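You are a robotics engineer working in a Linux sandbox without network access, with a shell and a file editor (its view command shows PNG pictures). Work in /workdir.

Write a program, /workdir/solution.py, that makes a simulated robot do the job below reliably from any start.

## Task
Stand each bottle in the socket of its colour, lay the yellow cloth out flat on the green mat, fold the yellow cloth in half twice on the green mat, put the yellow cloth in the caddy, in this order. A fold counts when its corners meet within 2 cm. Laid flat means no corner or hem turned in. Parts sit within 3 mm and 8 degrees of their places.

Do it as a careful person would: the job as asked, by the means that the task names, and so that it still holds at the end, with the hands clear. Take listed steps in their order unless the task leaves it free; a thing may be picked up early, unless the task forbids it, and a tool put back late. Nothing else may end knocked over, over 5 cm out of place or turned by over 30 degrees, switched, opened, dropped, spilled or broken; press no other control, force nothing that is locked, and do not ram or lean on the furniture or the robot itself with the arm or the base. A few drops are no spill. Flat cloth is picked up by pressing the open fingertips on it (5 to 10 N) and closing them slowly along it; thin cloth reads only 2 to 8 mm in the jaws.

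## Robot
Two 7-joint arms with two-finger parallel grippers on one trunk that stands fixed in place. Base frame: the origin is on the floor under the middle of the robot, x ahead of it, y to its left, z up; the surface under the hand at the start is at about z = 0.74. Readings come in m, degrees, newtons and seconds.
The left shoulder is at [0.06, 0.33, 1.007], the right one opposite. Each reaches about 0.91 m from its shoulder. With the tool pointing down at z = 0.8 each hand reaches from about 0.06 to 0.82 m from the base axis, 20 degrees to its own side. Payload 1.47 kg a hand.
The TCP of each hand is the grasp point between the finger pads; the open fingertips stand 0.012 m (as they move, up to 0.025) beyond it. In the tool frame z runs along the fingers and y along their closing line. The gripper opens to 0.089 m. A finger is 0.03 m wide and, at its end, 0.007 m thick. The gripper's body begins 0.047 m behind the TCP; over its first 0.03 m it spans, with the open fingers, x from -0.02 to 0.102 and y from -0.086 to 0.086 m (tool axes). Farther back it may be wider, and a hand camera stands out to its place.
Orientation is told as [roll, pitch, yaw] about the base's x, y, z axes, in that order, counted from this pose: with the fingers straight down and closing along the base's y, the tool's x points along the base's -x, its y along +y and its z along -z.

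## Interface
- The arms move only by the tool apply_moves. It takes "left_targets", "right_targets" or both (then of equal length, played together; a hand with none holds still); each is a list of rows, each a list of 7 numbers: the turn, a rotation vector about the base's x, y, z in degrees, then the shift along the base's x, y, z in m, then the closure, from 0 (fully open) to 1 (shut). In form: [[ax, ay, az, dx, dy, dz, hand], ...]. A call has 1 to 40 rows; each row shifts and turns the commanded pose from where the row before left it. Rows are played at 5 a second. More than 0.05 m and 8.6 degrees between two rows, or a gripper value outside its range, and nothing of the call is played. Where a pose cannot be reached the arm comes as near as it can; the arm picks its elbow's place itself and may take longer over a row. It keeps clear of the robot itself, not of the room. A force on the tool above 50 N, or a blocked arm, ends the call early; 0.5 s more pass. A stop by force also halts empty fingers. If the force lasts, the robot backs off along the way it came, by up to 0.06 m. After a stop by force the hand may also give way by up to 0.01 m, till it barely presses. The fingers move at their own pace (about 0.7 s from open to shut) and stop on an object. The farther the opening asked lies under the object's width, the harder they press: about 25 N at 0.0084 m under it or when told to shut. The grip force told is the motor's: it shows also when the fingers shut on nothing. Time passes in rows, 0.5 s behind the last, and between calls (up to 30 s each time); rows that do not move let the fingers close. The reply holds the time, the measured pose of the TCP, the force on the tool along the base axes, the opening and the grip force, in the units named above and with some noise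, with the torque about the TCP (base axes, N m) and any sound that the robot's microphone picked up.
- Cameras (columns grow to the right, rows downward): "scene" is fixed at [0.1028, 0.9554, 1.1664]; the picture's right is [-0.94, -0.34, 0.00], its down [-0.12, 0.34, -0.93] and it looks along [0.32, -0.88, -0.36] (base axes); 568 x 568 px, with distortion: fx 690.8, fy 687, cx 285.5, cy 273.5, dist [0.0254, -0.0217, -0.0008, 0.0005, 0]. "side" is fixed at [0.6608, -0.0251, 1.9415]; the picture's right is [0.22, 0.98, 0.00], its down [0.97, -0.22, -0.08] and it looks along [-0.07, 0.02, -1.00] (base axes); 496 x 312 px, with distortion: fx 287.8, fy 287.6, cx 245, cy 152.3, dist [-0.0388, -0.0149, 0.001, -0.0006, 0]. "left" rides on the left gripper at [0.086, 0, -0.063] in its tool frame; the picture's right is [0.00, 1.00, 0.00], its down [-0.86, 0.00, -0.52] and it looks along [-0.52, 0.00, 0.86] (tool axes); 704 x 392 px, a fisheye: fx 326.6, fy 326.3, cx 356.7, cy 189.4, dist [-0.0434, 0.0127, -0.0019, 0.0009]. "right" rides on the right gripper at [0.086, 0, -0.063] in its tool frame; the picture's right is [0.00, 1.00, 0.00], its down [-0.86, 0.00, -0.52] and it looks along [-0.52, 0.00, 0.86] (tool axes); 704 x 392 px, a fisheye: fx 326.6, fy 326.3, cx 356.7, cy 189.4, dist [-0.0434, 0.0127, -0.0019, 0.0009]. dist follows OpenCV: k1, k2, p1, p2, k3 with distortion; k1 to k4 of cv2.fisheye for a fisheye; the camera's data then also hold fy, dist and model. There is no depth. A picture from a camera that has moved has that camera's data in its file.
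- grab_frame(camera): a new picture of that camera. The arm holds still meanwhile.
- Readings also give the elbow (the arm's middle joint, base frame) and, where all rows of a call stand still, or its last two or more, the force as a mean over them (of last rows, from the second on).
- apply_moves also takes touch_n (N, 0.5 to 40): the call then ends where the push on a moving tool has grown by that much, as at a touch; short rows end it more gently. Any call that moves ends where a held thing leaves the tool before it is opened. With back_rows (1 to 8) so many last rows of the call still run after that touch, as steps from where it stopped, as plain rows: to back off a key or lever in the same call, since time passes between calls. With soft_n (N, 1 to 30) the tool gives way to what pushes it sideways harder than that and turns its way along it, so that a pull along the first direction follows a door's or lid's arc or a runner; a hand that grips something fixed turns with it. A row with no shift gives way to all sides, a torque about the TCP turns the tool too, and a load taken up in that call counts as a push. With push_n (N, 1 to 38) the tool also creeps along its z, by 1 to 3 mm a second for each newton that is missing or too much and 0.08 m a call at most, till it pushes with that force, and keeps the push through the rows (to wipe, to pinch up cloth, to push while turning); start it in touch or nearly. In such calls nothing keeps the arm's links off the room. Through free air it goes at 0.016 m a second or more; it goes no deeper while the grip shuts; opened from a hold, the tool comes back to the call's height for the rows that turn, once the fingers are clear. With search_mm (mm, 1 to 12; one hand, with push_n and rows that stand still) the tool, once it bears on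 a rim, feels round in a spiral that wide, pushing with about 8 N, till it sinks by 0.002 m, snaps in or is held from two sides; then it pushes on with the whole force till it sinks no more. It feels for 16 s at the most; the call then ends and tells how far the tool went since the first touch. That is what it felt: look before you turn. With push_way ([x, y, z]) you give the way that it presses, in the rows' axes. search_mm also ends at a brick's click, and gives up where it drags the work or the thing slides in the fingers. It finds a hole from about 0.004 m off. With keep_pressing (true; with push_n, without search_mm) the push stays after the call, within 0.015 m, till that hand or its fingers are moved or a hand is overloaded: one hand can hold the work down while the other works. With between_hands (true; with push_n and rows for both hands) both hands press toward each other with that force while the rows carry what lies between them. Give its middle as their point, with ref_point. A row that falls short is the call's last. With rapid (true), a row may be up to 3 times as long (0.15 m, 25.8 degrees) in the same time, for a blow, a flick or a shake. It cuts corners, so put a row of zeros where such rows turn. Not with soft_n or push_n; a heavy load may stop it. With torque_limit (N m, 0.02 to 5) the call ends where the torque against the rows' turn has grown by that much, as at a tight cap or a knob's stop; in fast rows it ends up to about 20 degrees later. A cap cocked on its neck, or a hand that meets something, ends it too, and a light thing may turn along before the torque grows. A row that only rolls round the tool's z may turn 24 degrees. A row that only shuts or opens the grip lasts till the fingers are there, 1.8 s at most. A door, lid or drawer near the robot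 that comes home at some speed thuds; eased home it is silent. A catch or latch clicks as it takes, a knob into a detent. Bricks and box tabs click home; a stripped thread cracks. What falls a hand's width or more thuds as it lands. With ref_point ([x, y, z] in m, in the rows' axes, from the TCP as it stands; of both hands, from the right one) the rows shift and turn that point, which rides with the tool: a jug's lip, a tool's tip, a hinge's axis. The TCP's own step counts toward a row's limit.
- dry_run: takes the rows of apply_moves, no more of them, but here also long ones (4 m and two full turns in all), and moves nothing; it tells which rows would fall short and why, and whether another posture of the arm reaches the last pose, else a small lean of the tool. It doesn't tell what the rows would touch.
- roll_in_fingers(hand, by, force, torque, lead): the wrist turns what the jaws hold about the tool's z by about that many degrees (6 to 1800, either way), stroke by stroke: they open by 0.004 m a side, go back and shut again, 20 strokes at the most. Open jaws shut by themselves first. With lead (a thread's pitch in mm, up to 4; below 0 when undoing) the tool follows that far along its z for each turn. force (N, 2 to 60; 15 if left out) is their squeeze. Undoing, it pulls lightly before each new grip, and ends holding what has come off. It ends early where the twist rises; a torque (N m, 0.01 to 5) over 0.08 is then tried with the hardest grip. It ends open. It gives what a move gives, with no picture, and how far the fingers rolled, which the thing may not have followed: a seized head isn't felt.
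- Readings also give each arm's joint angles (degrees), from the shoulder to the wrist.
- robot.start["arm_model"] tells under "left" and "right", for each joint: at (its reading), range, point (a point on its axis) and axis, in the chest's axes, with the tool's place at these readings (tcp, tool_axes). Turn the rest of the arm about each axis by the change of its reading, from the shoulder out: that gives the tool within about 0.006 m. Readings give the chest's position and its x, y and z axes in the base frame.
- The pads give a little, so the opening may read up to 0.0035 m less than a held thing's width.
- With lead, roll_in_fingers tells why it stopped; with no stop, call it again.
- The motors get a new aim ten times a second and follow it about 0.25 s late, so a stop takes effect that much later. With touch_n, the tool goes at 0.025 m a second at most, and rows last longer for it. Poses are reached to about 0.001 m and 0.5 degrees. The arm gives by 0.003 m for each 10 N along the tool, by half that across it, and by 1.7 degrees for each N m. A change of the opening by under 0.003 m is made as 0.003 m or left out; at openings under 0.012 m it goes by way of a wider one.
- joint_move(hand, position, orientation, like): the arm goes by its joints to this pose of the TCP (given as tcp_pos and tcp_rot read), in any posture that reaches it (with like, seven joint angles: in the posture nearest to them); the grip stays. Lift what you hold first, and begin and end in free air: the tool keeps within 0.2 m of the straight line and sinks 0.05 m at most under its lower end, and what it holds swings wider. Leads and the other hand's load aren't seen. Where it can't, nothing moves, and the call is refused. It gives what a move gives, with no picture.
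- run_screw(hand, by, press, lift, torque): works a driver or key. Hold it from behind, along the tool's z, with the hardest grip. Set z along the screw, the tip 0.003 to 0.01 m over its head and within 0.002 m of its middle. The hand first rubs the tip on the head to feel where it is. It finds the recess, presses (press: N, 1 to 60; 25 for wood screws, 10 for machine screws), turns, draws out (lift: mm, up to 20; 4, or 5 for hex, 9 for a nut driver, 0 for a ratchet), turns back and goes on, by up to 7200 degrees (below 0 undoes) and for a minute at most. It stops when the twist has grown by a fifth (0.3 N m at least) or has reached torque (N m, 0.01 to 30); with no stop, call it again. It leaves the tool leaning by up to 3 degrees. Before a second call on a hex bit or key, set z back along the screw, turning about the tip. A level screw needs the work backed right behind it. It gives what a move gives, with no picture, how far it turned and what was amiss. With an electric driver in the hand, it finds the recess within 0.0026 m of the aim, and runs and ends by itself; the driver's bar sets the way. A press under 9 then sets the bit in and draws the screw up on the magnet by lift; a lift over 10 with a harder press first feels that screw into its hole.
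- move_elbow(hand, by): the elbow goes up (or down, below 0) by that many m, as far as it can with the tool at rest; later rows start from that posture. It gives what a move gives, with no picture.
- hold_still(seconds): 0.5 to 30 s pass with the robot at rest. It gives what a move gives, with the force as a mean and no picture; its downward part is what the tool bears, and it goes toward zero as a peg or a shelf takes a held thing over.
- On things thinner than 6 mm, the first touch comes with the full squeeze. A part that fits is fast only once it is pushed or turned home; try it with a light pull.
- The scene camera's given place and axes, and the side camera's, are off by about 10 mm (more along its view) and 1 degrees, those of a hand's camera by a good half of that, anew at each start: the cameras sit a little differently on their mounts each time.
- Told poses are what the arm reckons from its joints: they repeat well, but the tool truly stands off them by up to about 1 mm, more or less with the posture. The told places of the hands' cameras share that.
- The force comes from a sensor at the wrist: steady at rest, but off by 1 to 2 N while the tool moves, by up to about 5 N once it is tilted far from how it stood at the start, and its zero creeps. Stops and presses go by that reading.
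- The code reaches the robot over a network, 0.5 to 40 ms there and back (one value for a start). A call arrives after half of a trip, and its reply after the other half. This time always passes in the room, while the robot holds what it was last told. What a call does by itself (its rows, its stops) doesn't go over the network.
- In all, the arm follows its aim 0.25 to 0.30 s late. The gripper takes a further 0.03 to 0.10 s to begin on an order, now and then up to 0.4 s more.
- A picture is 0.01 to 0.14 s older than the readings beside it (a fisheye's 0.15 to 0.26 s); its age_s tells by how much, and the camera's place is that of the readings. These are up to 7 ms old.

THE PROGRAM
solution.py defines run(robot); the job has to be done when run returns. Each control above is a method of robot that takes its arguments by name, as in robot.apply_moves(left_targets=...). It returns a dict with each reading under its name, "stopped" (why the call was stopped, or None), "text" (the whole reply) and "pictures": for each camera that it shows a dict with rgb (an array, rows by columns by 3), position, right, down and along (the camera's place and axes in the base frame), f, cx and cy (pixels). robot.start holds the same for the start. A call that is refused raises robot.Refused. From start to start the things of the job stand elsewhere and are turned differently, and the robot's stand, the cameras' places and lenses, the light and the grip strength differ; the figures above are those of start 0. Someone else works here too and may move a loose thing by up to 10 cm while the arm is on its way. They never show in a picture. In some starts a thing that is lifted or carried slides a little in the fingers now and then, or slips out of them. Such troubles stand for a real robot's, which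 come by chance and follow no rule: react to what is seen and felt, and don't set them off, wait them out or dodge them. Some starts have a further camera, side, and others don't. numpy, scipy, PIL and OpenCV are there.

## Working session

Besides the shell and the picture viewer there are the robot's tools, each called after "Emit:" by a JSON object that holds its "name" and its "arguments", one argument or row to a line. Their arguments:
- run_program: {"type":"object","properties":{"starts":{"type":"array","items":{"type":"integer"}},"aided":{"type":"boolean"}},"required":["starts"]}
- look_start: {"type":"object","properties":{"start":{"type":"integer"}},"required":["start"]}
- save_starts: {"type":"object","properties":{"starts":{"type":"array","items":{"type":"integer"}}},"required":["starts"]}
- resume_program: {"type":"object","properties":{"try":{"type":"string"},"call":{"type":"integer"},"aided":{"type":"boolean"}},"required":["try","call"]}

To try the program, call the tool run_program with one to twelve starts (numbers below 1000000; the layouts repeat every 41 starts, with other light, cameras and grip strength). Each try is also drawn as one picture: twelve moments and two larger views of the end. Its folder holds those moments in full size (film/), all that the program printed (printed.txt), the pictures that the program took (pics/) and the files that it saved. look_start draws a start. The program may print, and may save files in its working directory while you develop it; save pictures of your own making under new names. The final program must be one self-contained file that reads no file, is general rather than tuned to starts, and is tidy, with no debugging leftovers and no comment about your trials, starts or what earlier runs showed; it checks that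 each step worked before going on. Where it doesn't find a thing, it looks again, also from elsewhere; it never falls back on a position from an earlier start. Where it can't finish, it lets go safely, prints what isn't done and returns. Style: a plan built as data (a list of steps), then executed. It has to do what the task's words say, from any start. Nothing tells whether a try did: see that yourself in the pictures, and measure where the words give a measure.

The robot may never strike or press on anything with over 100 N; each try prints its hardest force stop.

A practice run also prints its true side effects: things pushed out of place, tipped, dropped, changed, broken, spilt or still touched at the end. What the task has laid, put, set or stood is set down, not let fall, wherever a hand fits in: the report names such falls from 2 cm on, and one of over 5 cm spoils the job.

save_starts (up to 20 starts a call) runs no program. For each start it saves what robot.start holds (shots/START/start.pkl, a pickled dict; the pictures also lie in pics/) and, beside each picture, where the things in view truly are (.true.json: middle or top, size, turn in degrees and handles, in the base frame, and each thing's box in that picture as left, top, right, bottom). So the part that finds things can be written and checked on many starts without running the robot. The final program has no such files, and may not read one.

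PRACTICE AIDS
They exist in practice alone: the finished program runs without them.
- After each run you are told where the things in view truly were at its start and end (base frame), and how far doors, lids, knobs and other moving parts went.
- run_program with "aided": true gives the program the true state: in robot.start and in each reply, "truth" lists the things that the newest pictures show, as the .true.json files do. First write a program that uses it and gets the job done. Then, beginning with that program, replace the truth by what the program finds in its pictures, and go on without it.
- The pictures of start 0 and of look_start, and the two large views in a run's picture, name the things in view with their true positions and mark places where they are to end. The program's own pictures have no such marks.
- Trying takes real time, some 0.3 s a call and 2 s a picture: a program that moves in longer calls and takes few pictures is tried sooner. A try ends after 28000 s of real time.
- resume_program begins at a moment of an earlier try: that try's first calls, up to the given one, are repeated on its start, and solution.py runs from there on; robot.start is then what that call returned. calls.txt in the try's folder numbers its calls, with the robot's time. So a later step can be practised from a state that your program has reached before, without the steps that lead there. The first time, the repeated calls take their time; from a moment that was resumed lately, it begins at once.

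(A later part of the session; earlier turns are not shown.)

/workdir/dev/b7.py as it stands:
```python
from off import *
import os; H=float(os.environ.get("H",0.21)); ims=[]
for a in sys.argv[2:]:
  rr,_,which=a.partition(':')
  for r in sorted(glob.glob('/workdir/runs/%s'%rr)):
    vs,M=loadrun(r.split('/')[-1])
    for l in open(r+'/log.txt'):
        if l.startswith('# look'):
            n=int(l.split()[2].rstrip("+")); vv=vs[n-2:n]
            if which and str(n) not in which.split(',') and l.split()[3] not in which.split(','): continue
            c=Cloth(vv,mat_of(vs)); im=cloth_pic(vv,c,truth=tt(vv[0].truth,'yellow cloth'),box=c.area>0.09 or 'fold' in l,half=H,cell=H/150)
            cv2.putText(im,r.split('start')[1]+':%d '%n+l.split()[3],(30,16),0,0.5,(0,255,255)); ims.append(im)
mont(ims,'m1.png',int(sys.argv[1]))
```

Emit:
{"name": "run_program", "arguments": {
  "starts": [101,105,107,109,110,113,114,115,116,117,118,119],
  "aided": true
}}

```text
start 101: the program ran to its end; ended at 710 s after 362 calls; force stops 0; side effects: none; picture: runs/055_start101/film.png
truly, at the start (base frame, m): bike wash bottle middle [0.318, -0.217, 0.803], turned -110.0 degrees; wet lube bottle middle [0.31, -0.139, 0.799], turned -97.0 degrees; chain cleaner bottle middle [0.32, -0.065, 0.798], turned -84.0 degrees; dry lube bottle middle [0.422, -0.063, 0.799], turned -70.0 degrees; frame polish bottle middle [0.415, -0.135, 0.794], turned -70.0 degrees; tyre sealant bottle middle [0.424, -0.215, 0.801], turned -70.0 degrees; yellow cloth middle [0.449, 0.246, 0.758], its own corners [[0.466, 0.093, 0.743], [0.447, 0.229, 0.741], [0.354, 0.35, 0.741], [0.551, 0.265, 0.741]], 31% lying open; green mat top [0.51, 0.025, 0.74], turned -90.0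 degrees; caddy top [0.375, -0.141, 0.744], turned -90.0 degrees; folded red jersey middle [0.405, -0.475, 0.771], turned -89.0 degrees; folded red jersey middle [0.415, -0.47, 0.75], turned -91.0 degrees; care caddy middle [0.41, -0.175, 0.755], turned -90.0 degrees; red junior jersey middle [0.723, 0.25, 0.772], its own corners (two of the hem, then the upper outer ends) [[0.644, 0.245, 0.741], [0.716, 0.253, 0.741], [0.772, 0.151, 0.741], [0.668, 0.326, 0.741]], the middle of its top edge [0.807, 0.227, 0.745], 21% lying open
truly, at the end (base frame, m): bike wash bottle middle [0.489, -0.019, 0.803], turned -87.0 degrees; wet lube bottle middle [0.513, -0.091, 0.799], turned -80.0 degrees; chain cleaner bottle middle [0.535, -0.166, 0.798], turned -67.0 degrees; dry lube bottle middle [0.559, -0.245, 0.799], turned -60.0 degrees; frame polish bottle middle [0.469, -0.274, 0.794], turned -53.0 degrees; tyre sealant bottle middle [0.373, -0.304, 0.801], turned -51.0 degrees; yellow cloth middle [0.347, -0.11, 0.762], its own corners [[0.404, -0.055, 0.75], [0.389, -0.037, 0.745], [0.336, -0.072, 0.745], [0.27, -0.033, 0.741]], 26% lying open; green mat top [0.51, 0.025, 0.74], turned -90.0 degrees; caddy top [0.376, -0.141, 0.744], turned -73.0 degrees; care caddy middle [0.419, -0.163, 0.755], turned -73.0 degrees; folded red jersey middle [0.405, -0.475, 0.771], turned -89.0 degrees; folded red jersey middle [0.415, -0.47, 0.75], turned -91.0 degrees
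# TROUBLE stand_bottle the red bottle slid in the fingers t59
# TROUBLE stand_bottle the white bottle slid in the fingers t146
# look 34 stand_bottle A0.31 |0.31 z 3 1 1 1 t337
# look 46 make_room A0.31 |0.31 z 3 1 1 1 t407
# look 48 spread(2?,3) A1.00 box 302 310 312 314 f9 |0.97 z 2 7 2 2 d 300 306 422 445 t450
# look 50 draw_back A1.01 box 304 306 314 318 f9 |0.98 z 2 8 2 2 d 307 308 427 448 t472
# look 52 iron A1.02 box 309 311 313 315 f4 |1.00 z 2 7 2 2 d 311 311 438 448 t490
# look 54 flatten A1.02 box 309 310 315 316 f5 |1.00 z 2 7 2 2 d 311 311 438 448 t491
# TROUBLE flatten the fingers missed the cloth t510
# look 56 spread(2,3) A1.01 box 308 311 312 314 f15 |1.00 z 2 7 1 10 d 303 305 420 450 t523
# look 58 draw_back A1.02 box 307 309 315 316 f15 |1.00 z 2 7 1 11 d 303 307 423 450 t537
# look 60 iron A1.02 box 306 312 312 315 f6 |0.99 z 2 7 1 12 d 306 307 429 448 t559
# look 62 fold_first A0.52 box 155 159 313 319 f9 |0.52 z 18 9 1 1 d 9 18 t594
# look 64 fold_second A0.26 box 156 157 162 163 f11 |0.27 z 22 1 1 12 d 28 xy 19 t632
# look 68 put_caddy_back A0.26 box 155 157 162 162 f11 |0.27 z 22 1 1 12 d 28 xy 19 t660
# look 70 stow A0.29 box 109 179 193 241 f39 |0.26 z 10 5 5 1 d 136 xy 136 t697
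# TROUBLE shake_out an arm fell short of its way t705
# TROUBLE unfold an arm fell short of its way t705
# TROUBLE flatten an arm fell short of its way t705
# look 72 shake_out A0.26 |0.26 z 10 5 5 1 t709
Not done: lay the cloth out flat
Not done: fold the cloth in half
Not done: fold the cloth in half again
Not done: put the caddy back in its place
Not done: put the cloth in the caddy
# real 1330

start 105: the program ran to its end; ended at 248 s after 137 calls; force stops 0; side effects: none; picture: runs/055_start105/film.png
truly, at the start (base frame, m): bike wash bottle middle [0.544, 0.064, 0.803], turned 65.0 degrees; wet lube bottle middle [0.545, -0.015, 0.799], turned 78.0 degrees; chain cleaner bottle middle [0.528, -0.088, 0.798], turned 91.0 degrees; dry lube bottle middle [0.427, -0.08, 0.799], turned 105.0 degrees; frame polish bottle middle [0.44, -0.009, 0.794], turned 105.0 degrees; tyre sealant bottle middle [0.439, 0.071, 0.801], turned 105.0 degrees; yellow cloth middle [0.495, 0.326, 0.759], its own corners [[0.513, 0.183, 0.741], [0.522, 0.33, 0.741], [0.385, 0.42, 0.741], [0.606, 0.359, 0.741]], 32% lying open; green mat top [0.56, 0.125, 0.74], turned -90.0 degrees; caddy top [0.481, -0.007, 0.744], turned 85.0 degrees; care caddy middle [0.449, 0.03, 0.755], turned 85.0 degrees; folded red jersey middle [0.455, -0.375, 0.771], turned -89.0 degrees; folded red jersey middle [0.465, -0.37, 0.75], turned -91.0 degrees
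truly, at the end (base frame, m): bike wash bottle middle [0.544, 0.064, 0.803], turned 65.0 degrees; wet lube bottle middle [0.545, -0.015, 0.799], turned 78.0 degrees; chain cleaner bottle middle [0.528, -0.088, 0.798], turned 91.0 degrees; dry lube bottle middle [0.427, -0.08, 0.799], turned 105.0 degrees; frame polish bottle middle [0.422, 0.045, 0.763], turned 159.0 degrees; tyre sealant bottle middle [0.544, 0.143, 0.801], turned 105.0 degrees; yellow cloth middle [0.495, 0.326, 0.759], its own corners [[0.513, 0.183, 0.741], [0.522, 0.33, 0.741], [0.385, 0.42, 0.741], [0.606, 0.359, 0.741]], 32% lying open; green mat top [0.56, 0.125, 0.74], turned -90.0 degrees; caddy top [0.481, -0.007, 0.744], turned 85.0 degrees; care caddy middle [0.449, 0.03, 0.755], turned 85.0 degrees; folded red jersey middle [0.455, -0.375, 0.771], turned -89.0 degrees; folded red jersey middle [0.465, -0.37, 0.75], turned -91.0 degrees
# TROUBLE stand_bottle the purple bottle slid in the fingers t83
# TROUBLE stand_bottle the purple bottle slid in the fingers t103
# TROUBLE survey a bottle is not to be seen ['red', 'white', 'blue', 'orange', 'green']
# TROUBLE survey a bottle is not to be seen ['red', 'white', 'blue', 'orange', 'green']
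# TROUBLE survey a bottle is not to be seen ['red', 'white', 'blue', 'orange', 'green']
# TROUBLE survey a bottle is not to be seen ['red', 'white', 'blue', 'orange', 'green']
Not done: stand each bottle in its socket
Not done: make room for the cloth
Not done: lay the cloth out flat
Not done: fold the cloth in half
Not done: fold the cloth in half again
Not done: put the caddy back in its place
Not done: put the cloth in the caddy
# real 370

start 107: the program ran to its end; ended at 717 s after 358 calls; force stops 0; side effects: none; picture: runs/055_start107/film.png
truly, at the start (base frame, m): bike wash bottle middle [0.368, -0.117, 0.803], turned -110.0 degrees; wet lube bottle middle [0.36, -0.039, 0.799], turned -97.0 degrees; chain cleaner bottle middle [0.37, 0.035, 0.798], turned -84.0 degrees; dry lube bottle middle [0.472, 0.037, 0.799], turned -70.0 degrees; frame polish bottle middle [0.465, -0.035, 0.794], turned -70.0 degrees; tyre sealant bottle middle [0.474, -0.115, 0.801], turned -70.0 degrees; yellow cloth middle [0.536, 0.301, 0.763], its own corners [[0.57, 0.178, 0.741], [0.564, 0.311, 0.741], [0.433, 0.429, 0.741], [0.601, 0.29, 0.745]], 26% lying open; green mat top [0.56, 0.125, 0.74], turned -90.0 degrees; caddy top [0.425, -0.041, 0.744], turned -90.0 degrees; folded red jersey middle [0.455, -0.375, 0.771], turned -89.0 degrees; folded red jersey middle [0.465, -0.37, 0.75], turned -91.0 degrees; care caddy middle [0.46, -0.075, 0.755], turned -90.0 degrees; red junior jersey middle [0.773, 0.35, 0.772], its own corners (two of the hem, then the upper outer ends) [[0.694, 0.345, 0.741], [0.766, 0.354, 0.741], [0.822, 0.251, 0.741], [0.718, 0.426, 0.741]], the middle of its top edge [0.857, 0.327, 0.745], 21% lying open
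truly, at the end (base frame, m): bike wash bottle middle [0.569, 0.044, 0.803], turned -104.0 degrees; wet lube bottle middle [0.57, -0.032, 0.799], turned -97.0 degrees; chain cleaner bottle middle [0.57, -0.11, 0.798], turned -84.0 degrees; dry lube bottle middle [0.57, -0.195, 0.799], turned -70.0 degrees; frame polish bottle middle [0.476, -0.195, 0.794], turned -67.0 degrees; tyre sealant bottle middle [0.376, -0.195, 0.801], turned -70.0 degrees; yellow cloth middle [0.568, 0.342, 0.746], its own corners [[0.628, 0.414, 0.742], [0.546, 0.403, 0.742], [0.623, 0.138, 0.741], [0.404, 0.326, 0.762]], 59% lying open; green mat top [0.56, 0.125, 0.74], turned -90.0 degrees; caddy top [0.425, -0.041, 0.744], turned -90.0 degrees; new bearing middle [0.588, 0.613, 0.762], turned -90.0 degrees; care caddy middle [0.46, -0.075, 0.755], turned -90.0 degrees; scrap tin middle [0.675, 0.575, 0.754], turned -90.0 degrees
# TROUBLE stand_bottle the purple bottle slid in the fingers t97
# TROUBLE stand_bottle the blue bottle slid in the fingers t155
# TROUBLE stand_bottle the blue bottle slid in the fingers t203
# look 28 stand_bottle A0.25 |0.26 z 1 1 1 5 t293
# TROUBLE flatten the cloth slipped from the fingers t320
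# look 30 spread(2,0) A0.29 |0.29 z 25 14 1 39 t336
# look 32 spread(1?,0?) A0.87 |0.84 z 5 12 1 1 t375
# look 34 spread(2,3) A1.01 box 309 311 312 318 f25 |0.97 z 4 1 12 15 d 284 286 404 427 t416
# look 36 draw_back A1.04 box 315 315 316 317 f25 |0.98 z 4 1 13 15 d 285 291 410 433 t432
# look 38 iron A1.04 box 312 315 316 316 f6 |1.00 z 4 1 4 18 d 307 310 436 443 t477
# look 40 fold_first A0.53 box 157 159 317 317 f3 |0.52 z 11 3 1 1 d 5 11 t514
# look 42 fold_second A0.26 box 157 157 159 160 f7 |0.26 z 16 1 3 5 d 16 xy 9 t553
# look 44 stow A0.26 box 114 146 198 256 f45 |0.25 z 26 19 5 15 d 145 xy 145 t587
# look 46 shake_out A0.26 |0.28 z 1 1 1 1 t619
# look 48 spread(0?,2) A0.47 |0.45 z 3 7 6 22 t669
# look 50 spread(0?,2) A0.61 |0.59 z 2 2 1 22 t717
Not done: lay the cloth out flat
Not done: fold the cloth in half
Not done: fold the cloth in half again
Not done: put the caddy back in its place
Not done: put the cloth in the caddy
# real 1644

start 109: the program ran to its end; ended at 662 s after 354 calls; force stops 0; side effects: none; picture: runs/055_start109/film.png
truly, at the start (base frame, m): bike wash bottle middle [0.515, 0.075, 0.803], turned 72.0 degrees; wet lube bottle middle [0.525, -0.003, 0.799], turned 85.0 degrees; chain cleaner bottle middle [0.518, -0.077, 0.798], turned 98.0 degrees; dry lube bottle middle [0.416, -0.082, 0.799], turned 112.0 degrees; frame polish bottle middle [0.42, -0.01, 0.794], turned 112.0 degrees; tyre sealant bottle middle [0.409, 0.07, 0.801], turned 112.0 degrees; yellow cloth middle [0.495, 0.326, 0.759], its own corners [[0.518, 0.19, 0.744], [0.523, 0.329, 0.741], [0.385, 0.42, 0.741], [0.606, 0.359, 0.741]], 32% lying open; green mat top [0.56, 0.125, 0.74], turned -90.0 degrees; caddy top [0.46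, -0.003, 0.744], turned 92.0 degrees; folded red jersey middle [0.455, -0.375, 0.771], turned -89.0 degrees; folded red jersey middle [0.465, -0.371, 0.75], turned -91.0 degrees; care caddy middle [0.424, 0.03, 0.755], turned 92.0 degrees; red junior jersey middle [0.773, 0.349, 0.772], its own corners (two of the hem, then the upper outer ends) [[0.694, 0.345, 0.741], [0.766, 0.353, 0.741], [0.822, 0.251, 0.741], [0.718, 0.426, 0.741]], the middle of its top edge [0.857, 0.327, 0.745], 21% lying open
truly, at the end (base frame, m): bike wash bottle middle [0.318, -0.092, 0.803], turned 72.0 degrees; wet lube bottle middle [0.315, -0.016, 0.799], turned 84.0 degrees; chain cleaner bottle middle [0.311, 0.061, 0.798], turned 98.0 degrees; dry lube bottle middle [0.308, 0.145, 0.799], turned 115.0 degrees; frame polish bottle middle [0.402, 0.15, 0.794], turned 112.0 degrees; tyre sealant bottle middle [0.503, 0.155, 0.801], turned 105.0 degrees; yellow cloth middle [0.465, 0.001, 0.749], its own corners [[0.526, 0.078, 0.745], [0.544, 0.066, 0.745], [0.546, 0.068, 0.758], [0.52, 0.025, 0.771]], 26% lying open; green mat top [0.56, 0.125, 0.74], turned -90.0 degrees; caddy top [0.46, -0.002, 0.744], turned 92.0 degrees; care caddy middle [0.423, 0.031, 0.755], turned 92.0 degrees; folded red jersey middle [0.455, -0.375, 0.771], turned -89.0 degrees; folded red jersey middle [0.465, -0.371, 0.75], turned -91.0 degrees
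# TROUBLE stand_bottle the red bottle slid in the fingers t59
# TROUBLE stand_bottle the white bottle slid in the fingers t127
# look 26 stand_bottle A0.32 |0.32 z 4 1 1 1 t250
# look 30 make_room A0.32 |0.32 z 1 1 1 1 t276
# look 32 spread(3,2) A1.02 box 310 311 312 316 f24 |0.98 z 1 3 3 22 d 286 293 398 445 t321
# look 36+ draw_back A1.03 box 310 312 314 318 f23 |0.99 z 1 3 1 22 d 288 295 401 449 t337
# look 38 iron A1.03 box 312 314 314 320 f22 |1.00 z 1 3 1 24 d 296 300 412 449 t361
# look 40 iron A1.04 box 314 315 316 318 f12 |1.00 z 1 3 1 25 d 303 306 424 448 t382
# look 42 spread(2,1) A1.02 box 310 311 312 318 f14 |0.98 z 1 1 2 24 d 292 301 409 442 t420
# look 46+ draw_back A1.04 box 313 314 314 319 f10 |1.00 z 1 1 2 19 d 296 305 419 444 t437
# look 48 fold_first A0.53 box 158 159 318 318 f7 |0.53 z 11 7 10 21 d 11 17 t469
# look 50 fold_second A0.26 box 154 159 163 164 f12 |0.26 z 9 12 1 1 d 107 xy 107 t510
# TROUBLE survey a bottle is not to be seen ['red', 'purple', 'blue', 'orange', 'green']
# look 70 put_caddy_back A0.26 box 154 160 162 163 f13 |0.26 z 9 12 1 1 d 107 xy 107 t631
# look 72 stow A0.28 box 157 162 164 165 f12 |0.26 z 5 5 18 31 d 59 xy 53 t662
# real 1320

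start 110: the program ran to its end; ended at 414 s after 220 calls; force stops 0; side effects: none; picture: runs/055_start110/film.png
truly, at the start (base frame, m): bike wash bottle middle [0.418, -0.117, 0.803], turned -110.0 degrees; wet lube bottle middle [0.41, -0.039, 0.799], turned -97.0 degrees; chain cleaner bottle middle [0.42, 0.035, 0.798], turned -84.0 degrees; dry lube bottle middle [0.522, 0.037, 0.799], turned -70.0 degrees; frame polish bottle middle [0.515, -0.035, 0.794], turned -70.0 degrees; tyre sealant bottle middle [0.524, -0.115, 0.801], turned -70.0 degrees; yellow cloth middle [0.542, 0.258, 0.759], its own corners [[0.574, 0.119, 0.741], [0.546, 0.258, 0.741], [0.428, 0.382, 0.741], [0.631, 0.272, 0.741]], 31% lying open; green mat top [0.61, 0.125, 0.74], turned -90.0 degrees; caddy top [0.475, -0.041, 0.744], turned -90.0 degrees; folded red jersey middle [0.505, -0.374, 0.771], turned -89.0 degrees; folded red jersey middle [0.515, -0.37, 0.75], turned -91.0 degrees; care caddy middle [0.51, -0.075, 0.755], turned -90.0 degrees
truly, at the end (base frame, m): bike wash bottle middle [0.62, 0.042, 0.803], turned -110.0 degrees; wet lube bottle middle [0.62, -0.032, 0.799], turned -97.0 degrees; chain cleaner bottle middle [0.62, -0.112, 0.798], turned -84.0 degrees; dry lube bottle middle [0.619, -0.195, 0.799], turned -70.0 degrees; frame polish bottle middle [0.525, -0.196, 0.794], turned -70.0 degrees; tyre sealant bottle middle [0.424, -0.194, 0.801], turned -70.0 degrees; yellow cloth middle [0.49, 0.294, 0.741], its own corners [[0.645, 0.142, 0.75], [0.641, 0.452, 0.746], [0.331, 0.445, 0.749], [0.342, 0.139, 0.759]], 100% lying open; green mat top [0.61, 0.125, 0.74], turned -90.0 degrees; caddy top [0.475, -0.041, 0.744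], turned -90.0 degrees; new bearing middle [0.638, 0.613, 0.762], turned -90.0 degrees; care caddy middle [0.51, -0.075, 0.755], turned -90.0 degrees; scrap tin middle [0.725, 0.575, 0.754], turned -90.0 degrees
# look 22 stand_bottle A0.30 |0.31 z 1 1 1 1 t225
# look 24 spread(2,3) A0.99 box 297 310 315 316 f29 |0.96 z 1 12 1 3 d 260 274 363 440 t261
# look 28+ draw_back A1.02 box 311 312 314 315 f21 |1.00 z 1 11 1 1 d 284 287 394 445 t277
# look 30 iron A1.04 box 310 314 317 318 f19 |0.99 z 1 11 1 1 d 287 292 401 443 t299
# look 32 iron A1.03 box 310 314 314 318 f18 |0.99 z 1 11 1 1 d 286 288 396 445 t320
# look 34 spread(1,0) A1.02 box 309 311 313 318 f21 |0.97 z 14 6 10 18 d 275 291 400 431 t358
# look 36 draw_back A1.04 box 315 316 316 316 f20 |0.98 z 11 6 9 16 d 283 292 404 438 t372
# look 38 iron A1.05 box 315 315 317 317 f9 |0.99 z 10 6 9 22 d 292 298 418 437 t394
# look 40 iron A1.05 box 315 316 317 317 f7 |1.00 z 10 6 9 19 d 303 306 433 436 t414
Not done: lay the cloth out flat
Not done: fold the cloth in half
Not done: fold the cloth in half again
Not done: put the caddy back in its place
Not done: put the cloth in the caddy
# real 793

start 113: the program ran to its end; ended at 685 s after 339 calls; force stops 0; side effects: none; picture: runs/055_start113/film.png
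truly, at the start (base frame, m): bike wash bottle middle [0.368, -0.167, 0.803], turned -110.0 degrees; wet lube bottle middle [0.36, -0.089, 0.799], turned -97.0 degrees; chain cleaner bottle middle [0.37, -0.015, 0.798], turned -84.0 degrees; dry lube bottle middle [0.472, -0.013, 0.799], turned -70.0 degrees; frame polish bottle middle [0.465, -0.085, 0.794], turned -70.0 degrees; tyre sealant bottle middle [0.474, -0.165, 0.801], turned -70.0 degrees; yellow cloth middle [0.47, 0.241, 0.759], its own corners [[0.528, 0.127, 0.743], [0.452, 0.228, 0.741], [0.334, 0.302, 0.741], [0.565, 0.264, 0.741]], 29% lying open; green mat top [0.56, 0.075, 0.74], turned -90.0 degrees; caddy top [0.425, -0.091, 0.744], turned -90.0 degrees; folded red jersey middle [0.455, -0.425, 0.771], turned -89.0 degrees; folded red jersey middle [0.465, -0.42, 0.75], turned -91.0 degrees; care caddy middle [0.46, -0.125, 0.755], turned -90.0 degrees; red junior jersey middle [0.773, 0.3, 0.772], its own corners (two of the hem, then the upper outer ends) [[0.694, 0.295, 0.741], [0.766, 0.304, 0.741], [0.822, 0.201, 0.741], [0.718, 0.376, 0.741]], the middle of its top edge [0.857, 0.277, 0.745], 21% lying open
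truly, at the end (base frame, m): bike wash bottle middle [0.569, -0.007, 0.803], turned -109.0 degrees; wet lube bottle middle [0.57, -0.082, 0.799], turned -104.0 degrees; chain cleaner bottle middle [0.569, -0.161, 0.798], turned -90.0 degrees; dry lube bottle middle [0.569, -0.244, 0.799], turned -70.0 degrees; frame polish bottle middle [0.474, -0.245, 0.794], turned -70.0 degrees; tyre sealant bottle middle [0.375, -0.245, 0.801], turned -70.0 degrees; yellow cloth middle [0.464, 0.26, 0.742], its own corners [[0.614, 0.117, 0.758], [0.322, 0.108, 0.758], [0.301, 0.412, 0.744], [0.605, 0.411, 0.751]], 99% lying open; green mat top [0.56, 0.075, 0.74], turned -90.0 degrees; caddy top [0.425, -0.091, 0.744], turned -90.0 degrees; care caddy middle [0.46, -0.125, 0.755], turned -90.0 degrees; new bearing middle [0.588, 0.563, 0.762], turned -90.0 degrees
# TROUBLE stand_bottle the orange bottle slid in the fingers t199
# TROUBLE stand_bottle the green bottle slid in the fingers t248
# look 34 stand_bottle A0.31 |0.29 z 3 1 1 1 t327
# TROUBLE flatten the cloth slipped from the fingers t352
# look 36 spread(2,0) A0.27 |0.28 z 1 4 15 2 t379
# look 38 spread(2,1) A1.00 box 304 306 312 317 f10 |0.97 z 2 1 1 4 d 298 301 420 441 t422
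# look 40 fold_first A0.53 box 155 159 314 327 f15 |0.52 z 11 12 1 6 d 17 25 t456
# look 42 shake_out A0.33 |0.33 z 14 22 5 1 t488
# look 44 spread(3,0) A1.00 box 301 307 313 316 f8 |0.96 z 9 11 4 1 d 299 300 421 432 t535
# look 46 fold_first A0.50 box 140 163 311 319 f10 |0.48 z 1 16 17 10 d 19 19 t563
# look 48 shake_out A0.38 |0.39 z 1 27 13 1 t593
# look 50 spread(2?,1?) A0.74 |0.72 z 1 5 5 9 t632
# look 52 spread(3,0) A1.00 box 301 308 313 317 f16 |0.96 z 19 19 5 11 d 279 291 405 421 t668
# look 56+ draw_back A1.03 box 311 312 315 318 f15 |0.99 z 18 18 4 11 d 292 294 415 430 t684
Not done: lay the cloth out flat
Not done: fold the cloth in half
Not done: fold the cloth in half again
Not done: put the caddy back in its place
Not done: put the cloth in the caddy
# real 1489

start 114: the program ran to its end; ended at 474 s after 226 calls; force stops 0; side effects: none; picture: runs/055_start114/film.png
truly, at the start (base frame, m): bike wash bottle middle [0.335, -0.056, 0.803], turned -105.0 degrees; wet lube bottle middle [0.322, 0.022, 0.799], turned -93.0 degrees; chain cleaner bottle middle [0.326, 0.096, 0.798], turned -80.0 degrees; dry lube bottle middle [0.428, 0.106, 0.799], turned -66.0 degrees; frame polish bottle middle [0.426, 0.033, 0.794], turned -66.0 degrees; tyre sealant bottle middle [0.441, -0.046, 0.801], turned -66.0 degrees; yellow cloth middle [0.447, 0.279, 0.76], its own corners [[0.474, 0.159, 0.743], [0.475, 0.278, 0.741], [0.329, 0.368, 0.741], [0.548, 0.287, 0.741]], 31% lying open; green mat top [0.51, 0.075, 0.74], turned -90.0 degrees; caddy top [0.387, 0.024, 0.744], turned -86.0 degrees; folded red jersey middle [0.405, -0.425, 0.771], turned -89.0 degrees; folded red jersey middle [0.415, -0.421, 0.75], turned -91.0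 degrees; care caddy middle [0.424, -0.007, 0.755], turned -86.0 degrees
truly, at the end (base frame, m): bike wash bottle middle [0.525, 0.113, 0.803], turned -105.0 degrees; wet lube bottle middle [0.53, 0.037, 0.799], turned -92.0 degrees; chain cleaner bottle middle [0.537, -0.041, 0.798], turned -79.0 degrees; dry lube bottle middle [0.544, -0.124, 0.799], turned -65.0 degrees; frame polish bottle middle [0.45, -0.132, 0.794], turned -66.0 degrees; tyre sealant bottle middle [0.349, -0.14, 0.801], turned -66.0 degrees; yellow cloth middle [0.395, 0.002, 0.757], its own corners [[0.492, 0.041, 0.745], [0.402, -0.007, 0.751], [0.433, 0.122, 0.745], [0.474, 0.063, 0.745]], 26% lying open; green mat top [0.51, 0.075, 0.74], turned -90.0 degrees; caddy top [0.387, 0.018, 0.744], turned -86.0 degrees; care caddy middle [0.425, -0.014, 0.755], turned -86.0 degrees; folded red jersey middle [0.405, -0.425, 0.771], turned -89.0 degrees; folded red jersey middle [0.415, -0.421, 0.75], turned -91.0 degrees
# look 22 stand_bottle A0.31 |0.31 z 3 1 1 1 t229
# look 26 make_room A0.30 |0.31 z 3 1 1 1 t264
# look 28 spread(2,3) A1.01 box 308 310 310 317 f11 |0.98 z 2 1 1 1 d 295 300 421 438 t312
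# look 30 draw_back A1.03 box 312 312 314 316 f8 |0.99 z 2 1 1 1 d 305 307 431 443 t327
# look 32 fold_first A0.53 box 158 158 314 322 f7 |0.52 z 6 9 9 1 d 5 10 t365
# look 34 fold_second A0.24 box 147 155 161 161 f14 |0.25 z 3 1 1 4 d 147 xy 147 t404
# look 38 put_caddy_back A0.24 box 146 154 161 162 f13 |0.25 z 3 1 1 4 d 147 xy 147 t438
# look 40 stow A0.26 box 80 152 220 225 f63 |0.26 z 5 11 5 5 d 133 xy 133 t474
# real 976

start 115: the program ran to its end; ended at 737 s after 376 calls; force stops 0; side effects: none; picture: runs/055_start115/film.png
truly, at the start (base frame, m): bike wash bottle middle [0.435, 0.149, 0.803], turned 165.0 degrees; wet lube bottle middle [0.512, 0.164, 0.799], turned 178.0 degrees; chain cleaner bottle middle [0.587, 0.16, 0.798], turned -169.0 degrees; dry lube bottle middle [0.598, 0.059, 0.799], turned -155.0 degrees; frame polish bottle middle [0.525, 0.06, 0.794], turned -155.0 degrees; tyre sealant bottle middle [0.446, 0.044, 0.801], turned -155.0 degrees; yellow cloth middle [0.496, 0.327, 0.76], its own corners [[0.532, 0.223, 0.741], [0.528, 0.326, 0.741], [0.379, 0.416, 0.741], [0.597, 0.328, 0.741]], 31% lying open; green mat top [0.56, 0.125, 0.74], turned -90.0 degrees; caddy top [0.516, 0.099, 0.744], turned -175.0 degrees; folded red jersey middle [0.455, -0.375, 0.771], turned -89.0 degrees; care caddy middle [0.485, 0.061, 0.755], turned -175.0 degrees; folded red jersey middle [0.465, -0.37, 0.75], turned -91.0 degrees
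truly, at the end (base frame, m): bike wash bottle middle [0.611, -0.165, 0.803], turned 165.0 degrees; wet lube bottle middle [0.535, -0.171, 0.799], turned 177.0 degrees; chain cleaner bottle middle [0.457, -0.177, 0.798], turned -170.0 degrees; dry lube bottle middle [0.373, -0.184, 0.799], turned -156.0 degrees; frame polish bottle middle [0.366, -0.089, 0.794], turned -156.0 degrees; tyre sealant bottle middle [0.359, 0.011, 0.801], turned -155.0 degrees; yellow cloth middle [0.475, 0.281, 0.742], its own corners [[0.63, 0.438, 0.743], [0.622, 0.14, 0.756], [0.317, 0.121, 0.741], [0.32, 0.435, 0.741]], 98% lying open; green mat top [0.56, 0.125, 0.74], turned -90.0 degrees; caddy top [0.516, -0.028, 0.744], turned -176.0 degrees; new bearing middle [0.588, 0.613, 0.762], turned -90.0 degrees; care caddy middle [0.484, -0.066, 0.755], turned -176.0 degrees; scrap tin middle [0.675, 0.575, 0.754], turned -90.0 degrees
# look 22 stand_bottle A0.31 |0.31 z 1 1 1 1 t231
# look 26 make_room A0.30 |0.31 z 1 1 1 1 t263
# look 28 spread(3,2) A0.97 box 298 305 308 316 f30 |0.94 z 1 3 21 20 d 260 274 388 421 t324
# look 30 draw_back A1.03 box 312 314 314 315 f25 |0.99 z 1 3 11 21 d 284 296 409 441 t347
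# look 32 iron A1.04 box 313 314 314 315 f9 |1.00 z 1 3 9 17 d 305 308 427 450 t380
# look 34 fold_first A0.53 box 158 160 315 320 f4 |0.53 z 3 5 1 1 d 9 9 t428
# look 36 fold_second A0.27 box 156 156 164 166 f11 |0.27 z 1 15 6 9 d 17 xy 15 t465
# look 40 put_caddy_back A0.27 box 156 157 163 167 f12 |0.27 z 1 15 6 9 d 17 xy 15 t494
# look 42 stow A0.30 box 123 147 219 247 f40 |0.31 z 5 5 9 3 d 128 xy 128 t525
# look 46 make_room A0.34 |0.31 z 5 5 8 6 t552
# look 48 shake_out A0.35 |0.35 z 2 20 7 5 t581
# look 50 spread(0?,2?) A0.55 |0.54 z 2 7 5 1 t628
# look 52 spread(0,1) A0.94 box 290 293 307 323 f33 |0.91 z 25 14 1 1 d 257 275 366 423 t683
# look 54 draw_back A1.00 box 305 307 316 316 f30 |0.96 z 3 14 1 1 d 272 282 379 447 t703
# look 56 iron A1.03 box 311 312 314 317 f16 |0.98 z 3 16 1 1 d 298 306 422 445 t737
Not done: lay the cloth out flat
Not done: fold the cloth in half
Not done: fold the cloth in half again
Not done: put the caddy back in its place
Not done: put the cloth in the caddy
# real 1477

start 116: the program ran to its end; ended at 570 s after 281 calls; force stops 0; side effects: none; picture: runs/055_start116/film.png
truly, at the start (base frame, m): bike wash bottle middle [0.418, -0.217, 0.803], turned -110.0 degrees; wet lube bottle middle [0.41, -0.139, 0.799], turned -97.0 degrees; chain cleaner bottle middle [0.42, -0.065, 0.798], turned -84.0 degrees; dry lube bottle middle [0.522, -0.063, 0.799], turned -70.0 degrees; frame polish bottle middle [0.515, -0.135, 0.794], turned -70.0 degrees; tyre sealant bottle middle [0.524, -0.215, 0.801], turned -70.0 degrees; yellow cloth middle [0.558, 0.262, 0.763], its own corners [[0.592, 0.138, 0.741], [0.581, 0.264, 0.741], [0.445, 0.378, 0.745], [0.622, 0.255, 0.748]], 25% lying open; green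 mat top [0.61, 0.025, 0.74], turned -90.0 degrees; caddy top [0.475, -0.141, 0.744], turned -90.0 degrees; folded red jersey middle [0.505, -0.474, 0.771], turned -89.0 degrees; folded red jersey middle [0.515, -0.47, 0.75], turned -91.0 degrees; care caddy middle [0.51, -0.175, 0.755], turned -90.0 degrees
truly, at the end (base frame, m): bike wash bottle middle [0.62, -0.057, 0.803], turned -109.0 degrees; wet lube bottle middle [0.621, -0.133, 0.799], turned -97.0 degrees; chain cleaner bottle middle [0.62, -0.21, 0.798], turned -84.0 degrees; dry lube bottle middle [0.619, -0.295, 0.799], turned -70.0 degrees; frame polish bottle middle [0.525, -0.296, 0.794], turned -70.0 degrees; tyre sealant bottle middle [0.425, -0.294, 0.801], turned -68.0 degrees; yellow cloth middle [0.517, 0.21, 0.754], its own corners [[0.693, 0.192, 0.741], [0.446, 0.236, 0.743], [0.414, 0.181, 0.741], [0.493, 0.181, 0.755]], 34% lying open; green mat top [0.61, 0.025, 0.74], turned -90.0 degrees; caddy top [0.475, -0.141, 0.744], turned -90.0 degrees; new bearing middle [0.638, 0.513, 0.762], turned -90.0 degrees; care caddy middle [0.51, -0.175, 0.755], turned -90.0 degrees; scrap tin middle [0.725, 0.475, 0.754], turned -90.0 degrees
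# look 22 stand_bottle A0.25 |0.25 z 1 1 5 8 t237
# TROUBLE flatten the cloth slipped from the fingers t273
# look 24 spread(2,0) A0.56 |0.55 z 24 1 1 1 t281
# look 26 spread(2,1) A1.01 box 311 312 312 313 f15 |0.97 z 1 18 15 1 d 292 293 413 436 t319
# look 30+ draw_back A1.03 box 311 313 315 318 f16 |0.98 z 1 18 17 1 d 292 298 415 440 t337
# look 32 iron A1.03 box 312 314 315 315 f6 |1.00 z 1 15 16 1 d 306 306 436 438 t358
# look 34 fold_first A0.53 box 158 159 314 320 f7 |0.51 z 2 1 1 3 d 2 7 t388
# look 36 fold_second A0.29 box 144 168 186 206 f47 |0.30 z 2 1 9 1 d 103 xy 103 t423
# TROUBLE shake_out the cloth slipped from the fingers t438
# TROUBLE unfold the cloth slipped from the fingers t438
# TROUBLE flatten the cloth slipped from the fingers t438
# look 38 shake_out A0.29 |0.30 z 1 1 10 1 t445
# look 40 spread(3?,2?) A0.34 |0.34 z 1 1 7 6 t480
# look 42 spread(0,3?) A0.71 |0.68 z 15 10 29 5 t526
# TROUBLE flatten the cloth slipped from the fingers t551
# look 44 spread(0,3) A0.33 |0.34 z 1 3 1 15 t570
Not done: lay the cloth out flat
Not done: fold the cloth in half
Not done: fold the cloth in half again
Not done: put the caddy back in its place
Not done: put the cloth in the caddy
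# real 1359

start 117: the program ran to its end; ended at 524 s after 260 calls; force stops 0; side effects: none; picture: runs/055_start117/film.png
truly, at the start (base frame, m): bike wash bottle middle [0.368, -0.117, 0.803], turned -110.0 degrees; wet lube bottle middle [0.36, -0.039, 0.799], turned -97.0 degrees; chain cleaner bottle middle [0.37, 0.035, 0.798], turned -84.0 degrees; dry lube bottle middle [0.472, 0.037, 0.799], turned -70.0 degrees; frame polish bottle middle [0.465, -0.035, 0.794], turned -70.0 degrees; tyre sealant bottle middle [0.474, -0.115, 0.801], turned -70.0 degrees; yellow cloth middle [0.516, 0.354, 0.758], its own corners [[0.553, 0.236, 0.741], [0.516, 0.355, 0.741], [0.395, 0.453, 0.741], [0.624, 0.364, 0.741]], 32% lying open; green mat top [0.56, 0.125, 0.74], turned -90.0 degrees; caddy top [0.425, -0.041, 0.744], turned -90.0 degrees; care caddy middle [0.46, -0.075, 0.755], turned -90.0 degrees; folded red jersey middle [0.455, -0.375, 0.771], turned -89.0 degrees; folded red jersey middle [0.465, -0.37, 0.75], turned -91.0 degrees
truly, at the end (base frame, m): bike wash bottle middle [0.571, 0.043, 0.803], turned -109.0 degrees; wet lube bottle middle [0.571, -0.033, 0.799], turned -97.0 degrees; chain cleaner bottle middle [0.57, -0.111, 0.798], turned -85.0 degrees; dry lube bottle middle [0.569, -0.196, 0.799], turned -70.0 degrees; frame polish bottle middle [0.475, -0.195, 0.794], turned -70.0 degrees; tyre sealant bottle middle [0.376, -0.195, 0.801], turned -69.0 degrees; yellow cloth middle [0.459, 0.351, 0.743], its own corners [[0.359, 0.378, 0.749], [0.354, 0.363, 0.747], [0.353, 0.365, 0.742], [0.357, 0.375, 0.741]], 28% lying open; green mat top [0.56, 0.125, 0.74], turned -90.0 degrees; caddy top [0.425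, -0.041, 0.744], turned -90.0 degrees; new bearing middle [0.588, 0.613, 0.762], turned -90.0 degrees; scrap tin middle [0.675, 0.575, 0.754], turned -90.0 degrees; care caddy middle [0.46, -0.075, 0.755], turned -90.0 degrees
# look 22 stand_bottle A0.32 |0.32 z 1 1 1 1 t236
# TROUBLE flatten the fingers missed the cloth t253
# look 24 spread(2,0) A0.36 |0.36 z 1 1 4 1 t269
# look 26 spread(2,0) A0.52 |0.51 z 1 1 15 1 t315
# look 28 spread(2,1) A0.98 box 297 302 311 319 f20 |0.94 z 1 22 15 1 d 280 287 397 432 t356
# look 30 draw_back A1.01 box 305 313 313 315 f21 |0.98 z 1 22 17 1 d 282 293 404 438 t372
# look 32 iron A1.01 box 308 309 312 317 f14 |0.98 z 1 23 16 1 d 290 296 414 437 t397
# look 34 iron A1.03 box 307 315 316 318 f10 |0.99 z 1 17 16 1 d 302 307 437 438 t427
# look 36 fold_first A0.53 box 157 160 316 318 f5 |0.52 z 7 1 1 7 d 6 6 t460
# TROUBLE fold_second stopped in row 7 (right hand): the arm was blocked (forearm on somethi t464
# look 38 fold_second A0.53 box 158 160 315 317 f7 |0.52 z 7 1 1 7 d 314 xy 314 t468
# look 40 fold_second A0.28 box 159 159 164 168 f10 |0.27 z 9 7 2 1 d 16 xy 16 t504
# TROUBLE stow the cloth slipped from the fingers t517
# look 42 stow A0.28 box 157 159 165 166 f10 |0.28 z 9 7 2 1 d 16 xy 16 t523
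Not done: put the cloth in the caddy
# real 1111

start 118: the program ran to its end; ended at 557 s after 281 calls; force stops 0; side effects: none; picture: runs/055_start118/film.png
truly, at the start (base frame, m): bike wash bottle middle [0.515, 0.004, 0.803], turned 68.0 degrees; wet lube bottle middle [0.521, -0.074, 0.799], turned 81.0 degrees; chain cleaner bottle middle [0.508, -0.148, 0.798], turned 94.0 degrees; dry lube bottle middle [0.406, -0.147, 0.799], turned 108.0 degrees; frame polish bottle middle [0.416, -0.075, 0.794], turned 108.0 degrees; tyre sealant bottle middle [0.409, 0.005, 0.801], turned 108.0 degrees; yellow cloth middle [0.495, 0.326, 0.759], its own corners [[0.512, 0.18, 0.741], [0.523, 0.329, 0.741], [0.385, 0.42, 0.741], [0.606, 0.359, 0.741]], 32% lying open; green mat top [0.56, 0.125, 0.74], turned -90.0 degrees; caddy top [0.456, -0.07, 0.744], turned 88.0 degrees; folded red jersey middle [0.455, -0.375, 0.771], turned -89.0 degrees; folded red jersey middle [0.465, -0.371, 0.75], turned -91.0 degrees; care caddy middle [0.422, -0.035, 0.755], turned 88.0 degrees
truly, at the end (base frame, m): bike wash bottle middle [0.308, -0.183, 0.803], turned 69.0 degrees; wet lube bottle middle [0.311, -0.106, 0.799], turned 81.0 degrees; chain cleaner bottle middle [0.312, -0.028, 0.798], turned 94.0 degrees; dry lube bottle middle [0.315, 0.055, 0.799], turned 108.0 degrees; frame polish bottle middle [0.41, 0.053, 0.794], turned 108.0 degrees; tyre sealant bottle middle [0.51, 0.051, 0.801], turned 108.0 degrees; yellow cloth middle [0.474, 0.327, 0.748], its own corners [[0.404, 0.314, 0.744], [0.576, 0.341, 0.742], [0.393, 0.327, 0.746], [0.408, 0.314, 0.741]], 41% lying open; green mat top [0.56, 0.125, 0.74], turned -90.0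 degrees; caddy top [0.455, -0.102, 0.744], turned 88.0 degrees; new bearing middle [0.588, 0.613, 0.762], turned -90.0 degrees; care caddy middle [0.422, -0.067, 0.755], turned 88.0 degrees; scrap tin middle [0.675, 0.575, 0.754], turned -90.0 degrees
# look 22 stand_bottle A0.32 |0.32 z 1 1 1 1 t232
# look 26 make_room A0.32 |0.32 z 1 1 1 1 t258
# look 28 spread(3,2) A1.01 box 304 312 313 317 f21 |0.98 z 1 3 1 22 d 289 291 401 447 t305
# look 30 draw_back A1.03 box 310 312 317 318 f23 |1.00 z 1 3 1 22 d 292 299 408 449 t320
# look 32 iron A1.04 box 313 314 316 318 f16 |1.00 z 1 3 1 24 d 300 306 420 449 t343
# look 34 iron A1.04 box 312 315 317 317 f4 |1.00 z 1 3 1 17 d 310 312 434 449 t364
# look 36 spread(3,2) A1.02 box 311 314 314 315 f15 |0.99 z 1 3 3 25 d 296 297 422 436 t402
# look 38 draw_back A1.03 box 311 314 316 317 f15 |0.99 z 1 3 1 25 d 298 303 424 440 t417
# look 40 iron A1.04 box 314 315 315 315 f5 |1.00 z 1 3 1 21 d 311 311 433 451 t453
# look 42 fold_first A0.54 box 159 159 317 323 f4 |0.53 z 1 7 7 1 d 5 8 t495
# look 44 fold_second A0.30 box 157 161 172 184 f10 |0.30 z 2 7 8 1 d 47 xy 47 t528
# look 46 shake_out A0.41 |0.41 z 4 2 6 1 t557
Not done: lay the cloth out flat
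Not done: fold the cloth in half
Not done: fold the cloth in half again
Not done: put the caddy back in its place
Not done: put the cloth in the caddy
# real 1166

start 119: the program ran to its end; ended at 793 s after 400 calls; force stops 0; side effects: none; picture: runs/055_start119/film.png
truly, at the start (base frame, m): bike wash bottle middle [0.368, -0.117, 0.803], turned -110.0 degrees; wet lube bottle middle [0.36, -0.039, 0.799], turned -97.0 degrees; chain cleaner bottle middle [0.37, 0.035, 0.798], turned -84.0 degrees; dry lube bottle middle [0.472, 0.037, 0.799], turned -70.0 degrees; frame polish bottle middle [0.465, -0.035, 0.794], turned -70.0 degrees; tyre sealant bottle middle [0.474, -0.115, 0.801], turned -70.0 degrees; yellow cloth middle [0.517, 0.294, 0.762], its own corners [[0.547, 0.179, 0.741], [0.533, 0.297, 0.741], [0.427, 0.337, 0.742], [0.57, 0.295, 0.744]], 19% lying open; green mat top [0.56, 0.125, 0.74], turned -90.0 degrees; caddy top [0.425, -0.041, 0.744], turned -90.0 degrees; folded red jersey middle [0.455, -0.375, 0.771], turned -89.0 degrees; folded red jersey middle [0.465, -0.371, 0.75], turned -91.0 degrees; care caddy middle [0.46, -0.075, 0.755], turned -90.0 degrees
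truly, at the end (base frame, m): bike wash bottle middle [0.57, 0.04, 0.803], turned -110.0 degrees; wet lube bottle middle [0.57, -0.036, 0.799], turned -103.0 degrees; chain cleaner bottle middle [0.568, -0.114, 0.798], turned -83.0 degrees; dry lube bottle middle [0.568, -0.199, 0.799], turned -66.0 degrees; frame polish bottle middle [0.472, -0.198, 0.794], turned -68.0 degrees; tyre sealant bottle middle [0.374, -0.197, 0.801], turned -69.0 degrees; yellow cloth middle [0.593, 0.31, 0.753], its own corners [[0.56, 0.346, 0.742], [0.568, 0.453, 0.743], [0.477, 0.337, 0.741], [0.597, 0.132, 0.768]], 32% lying open; green mat top [0.56, 0.125, 0.74], turned -90.0 degrees; caddy top [0.425, -0.043, 0.744], turned -91.0 degrees; new bearing middle [0.588, 0.613, 0.762], turned -90.0 degrees; care caddy middle [0.459, -0.077, 0.755], turned -91.0 degrees; scrap tin middle [0.675, 0.575, 0.754], turned -90.0 degrees
# TROUBLE stand_bottle the red bottle slid in the fingers t69
# TROUBLE stand_bottle the purple bottle slid in the fingers t118
# TROUBLE stand_bottle stopped in row 3 (right hand): it sank and bears again, or is held fro t240
# TROUBLE stand_bottle the green bottle slid in the fingers t333
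# look 35 stand_bottle A0.19 |0.19 z 1 1 2 4 t364
# TROUBLE flatten the cloth slipped from the fingers t388
# look 37 spread(2,0) A0.27 |0.27 z 25 16 20 19 t413
# look 39 spread(1?,0?) A0.85 |0.83 z 20 5 1 1 t465
# look 41 spread(2,3) A1.02 box 310 311 311 316 f14 |0.98 z 11 4 4 14 d 291 295 415 435 t516
# look 45+ draw_back A1.03 box 313 313 314 314 f14 |0.99 z 12 4 2 14 d 295 295 419 438 t539
# look 47 iron A1.03 box 313 313 315 316 f6 |0.99 z 11 4 3 15 d 305 307 434 438 t559
# look 49 fold_first A0.52 box 156 158 317 317 f6 |0.53 z 15 6 1 1 d 7 14 t602
# look 51 fold_second A0.26 box 156 159 160 161 f8 |0.27 z 19 1 1 2 d 20 xy 12 t640
# TROUBLE stow the cloth slipped from the fingers t661
# look 53 stow A0.28 box 140 160 181 214 f40 |0.28 z 14 5 1 31 d 125 xy 124 t668
# look 55 shake_out A0.25 |0.25 z 1 1 1 1 t696
# look 57 spread(0?,3?) A0.47 |0.46 z 3 6 1 27 t745
# look 59 spread(1?,3) A0.33 |0.32 z 2 3 1 28 t793
Not done: lay the cloth out flat
Not done: fold the cloth in half
Not done: fold the cloth in half again
Not done: put the caddy back in its place
Not done: put the cloth in the caddy
# real 1694
```

```bash
cd /workdir/dev; H=0.15 python3 b7.py 6 '055_*:fold_second,stow'; echo
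```

```text
(no output)
```

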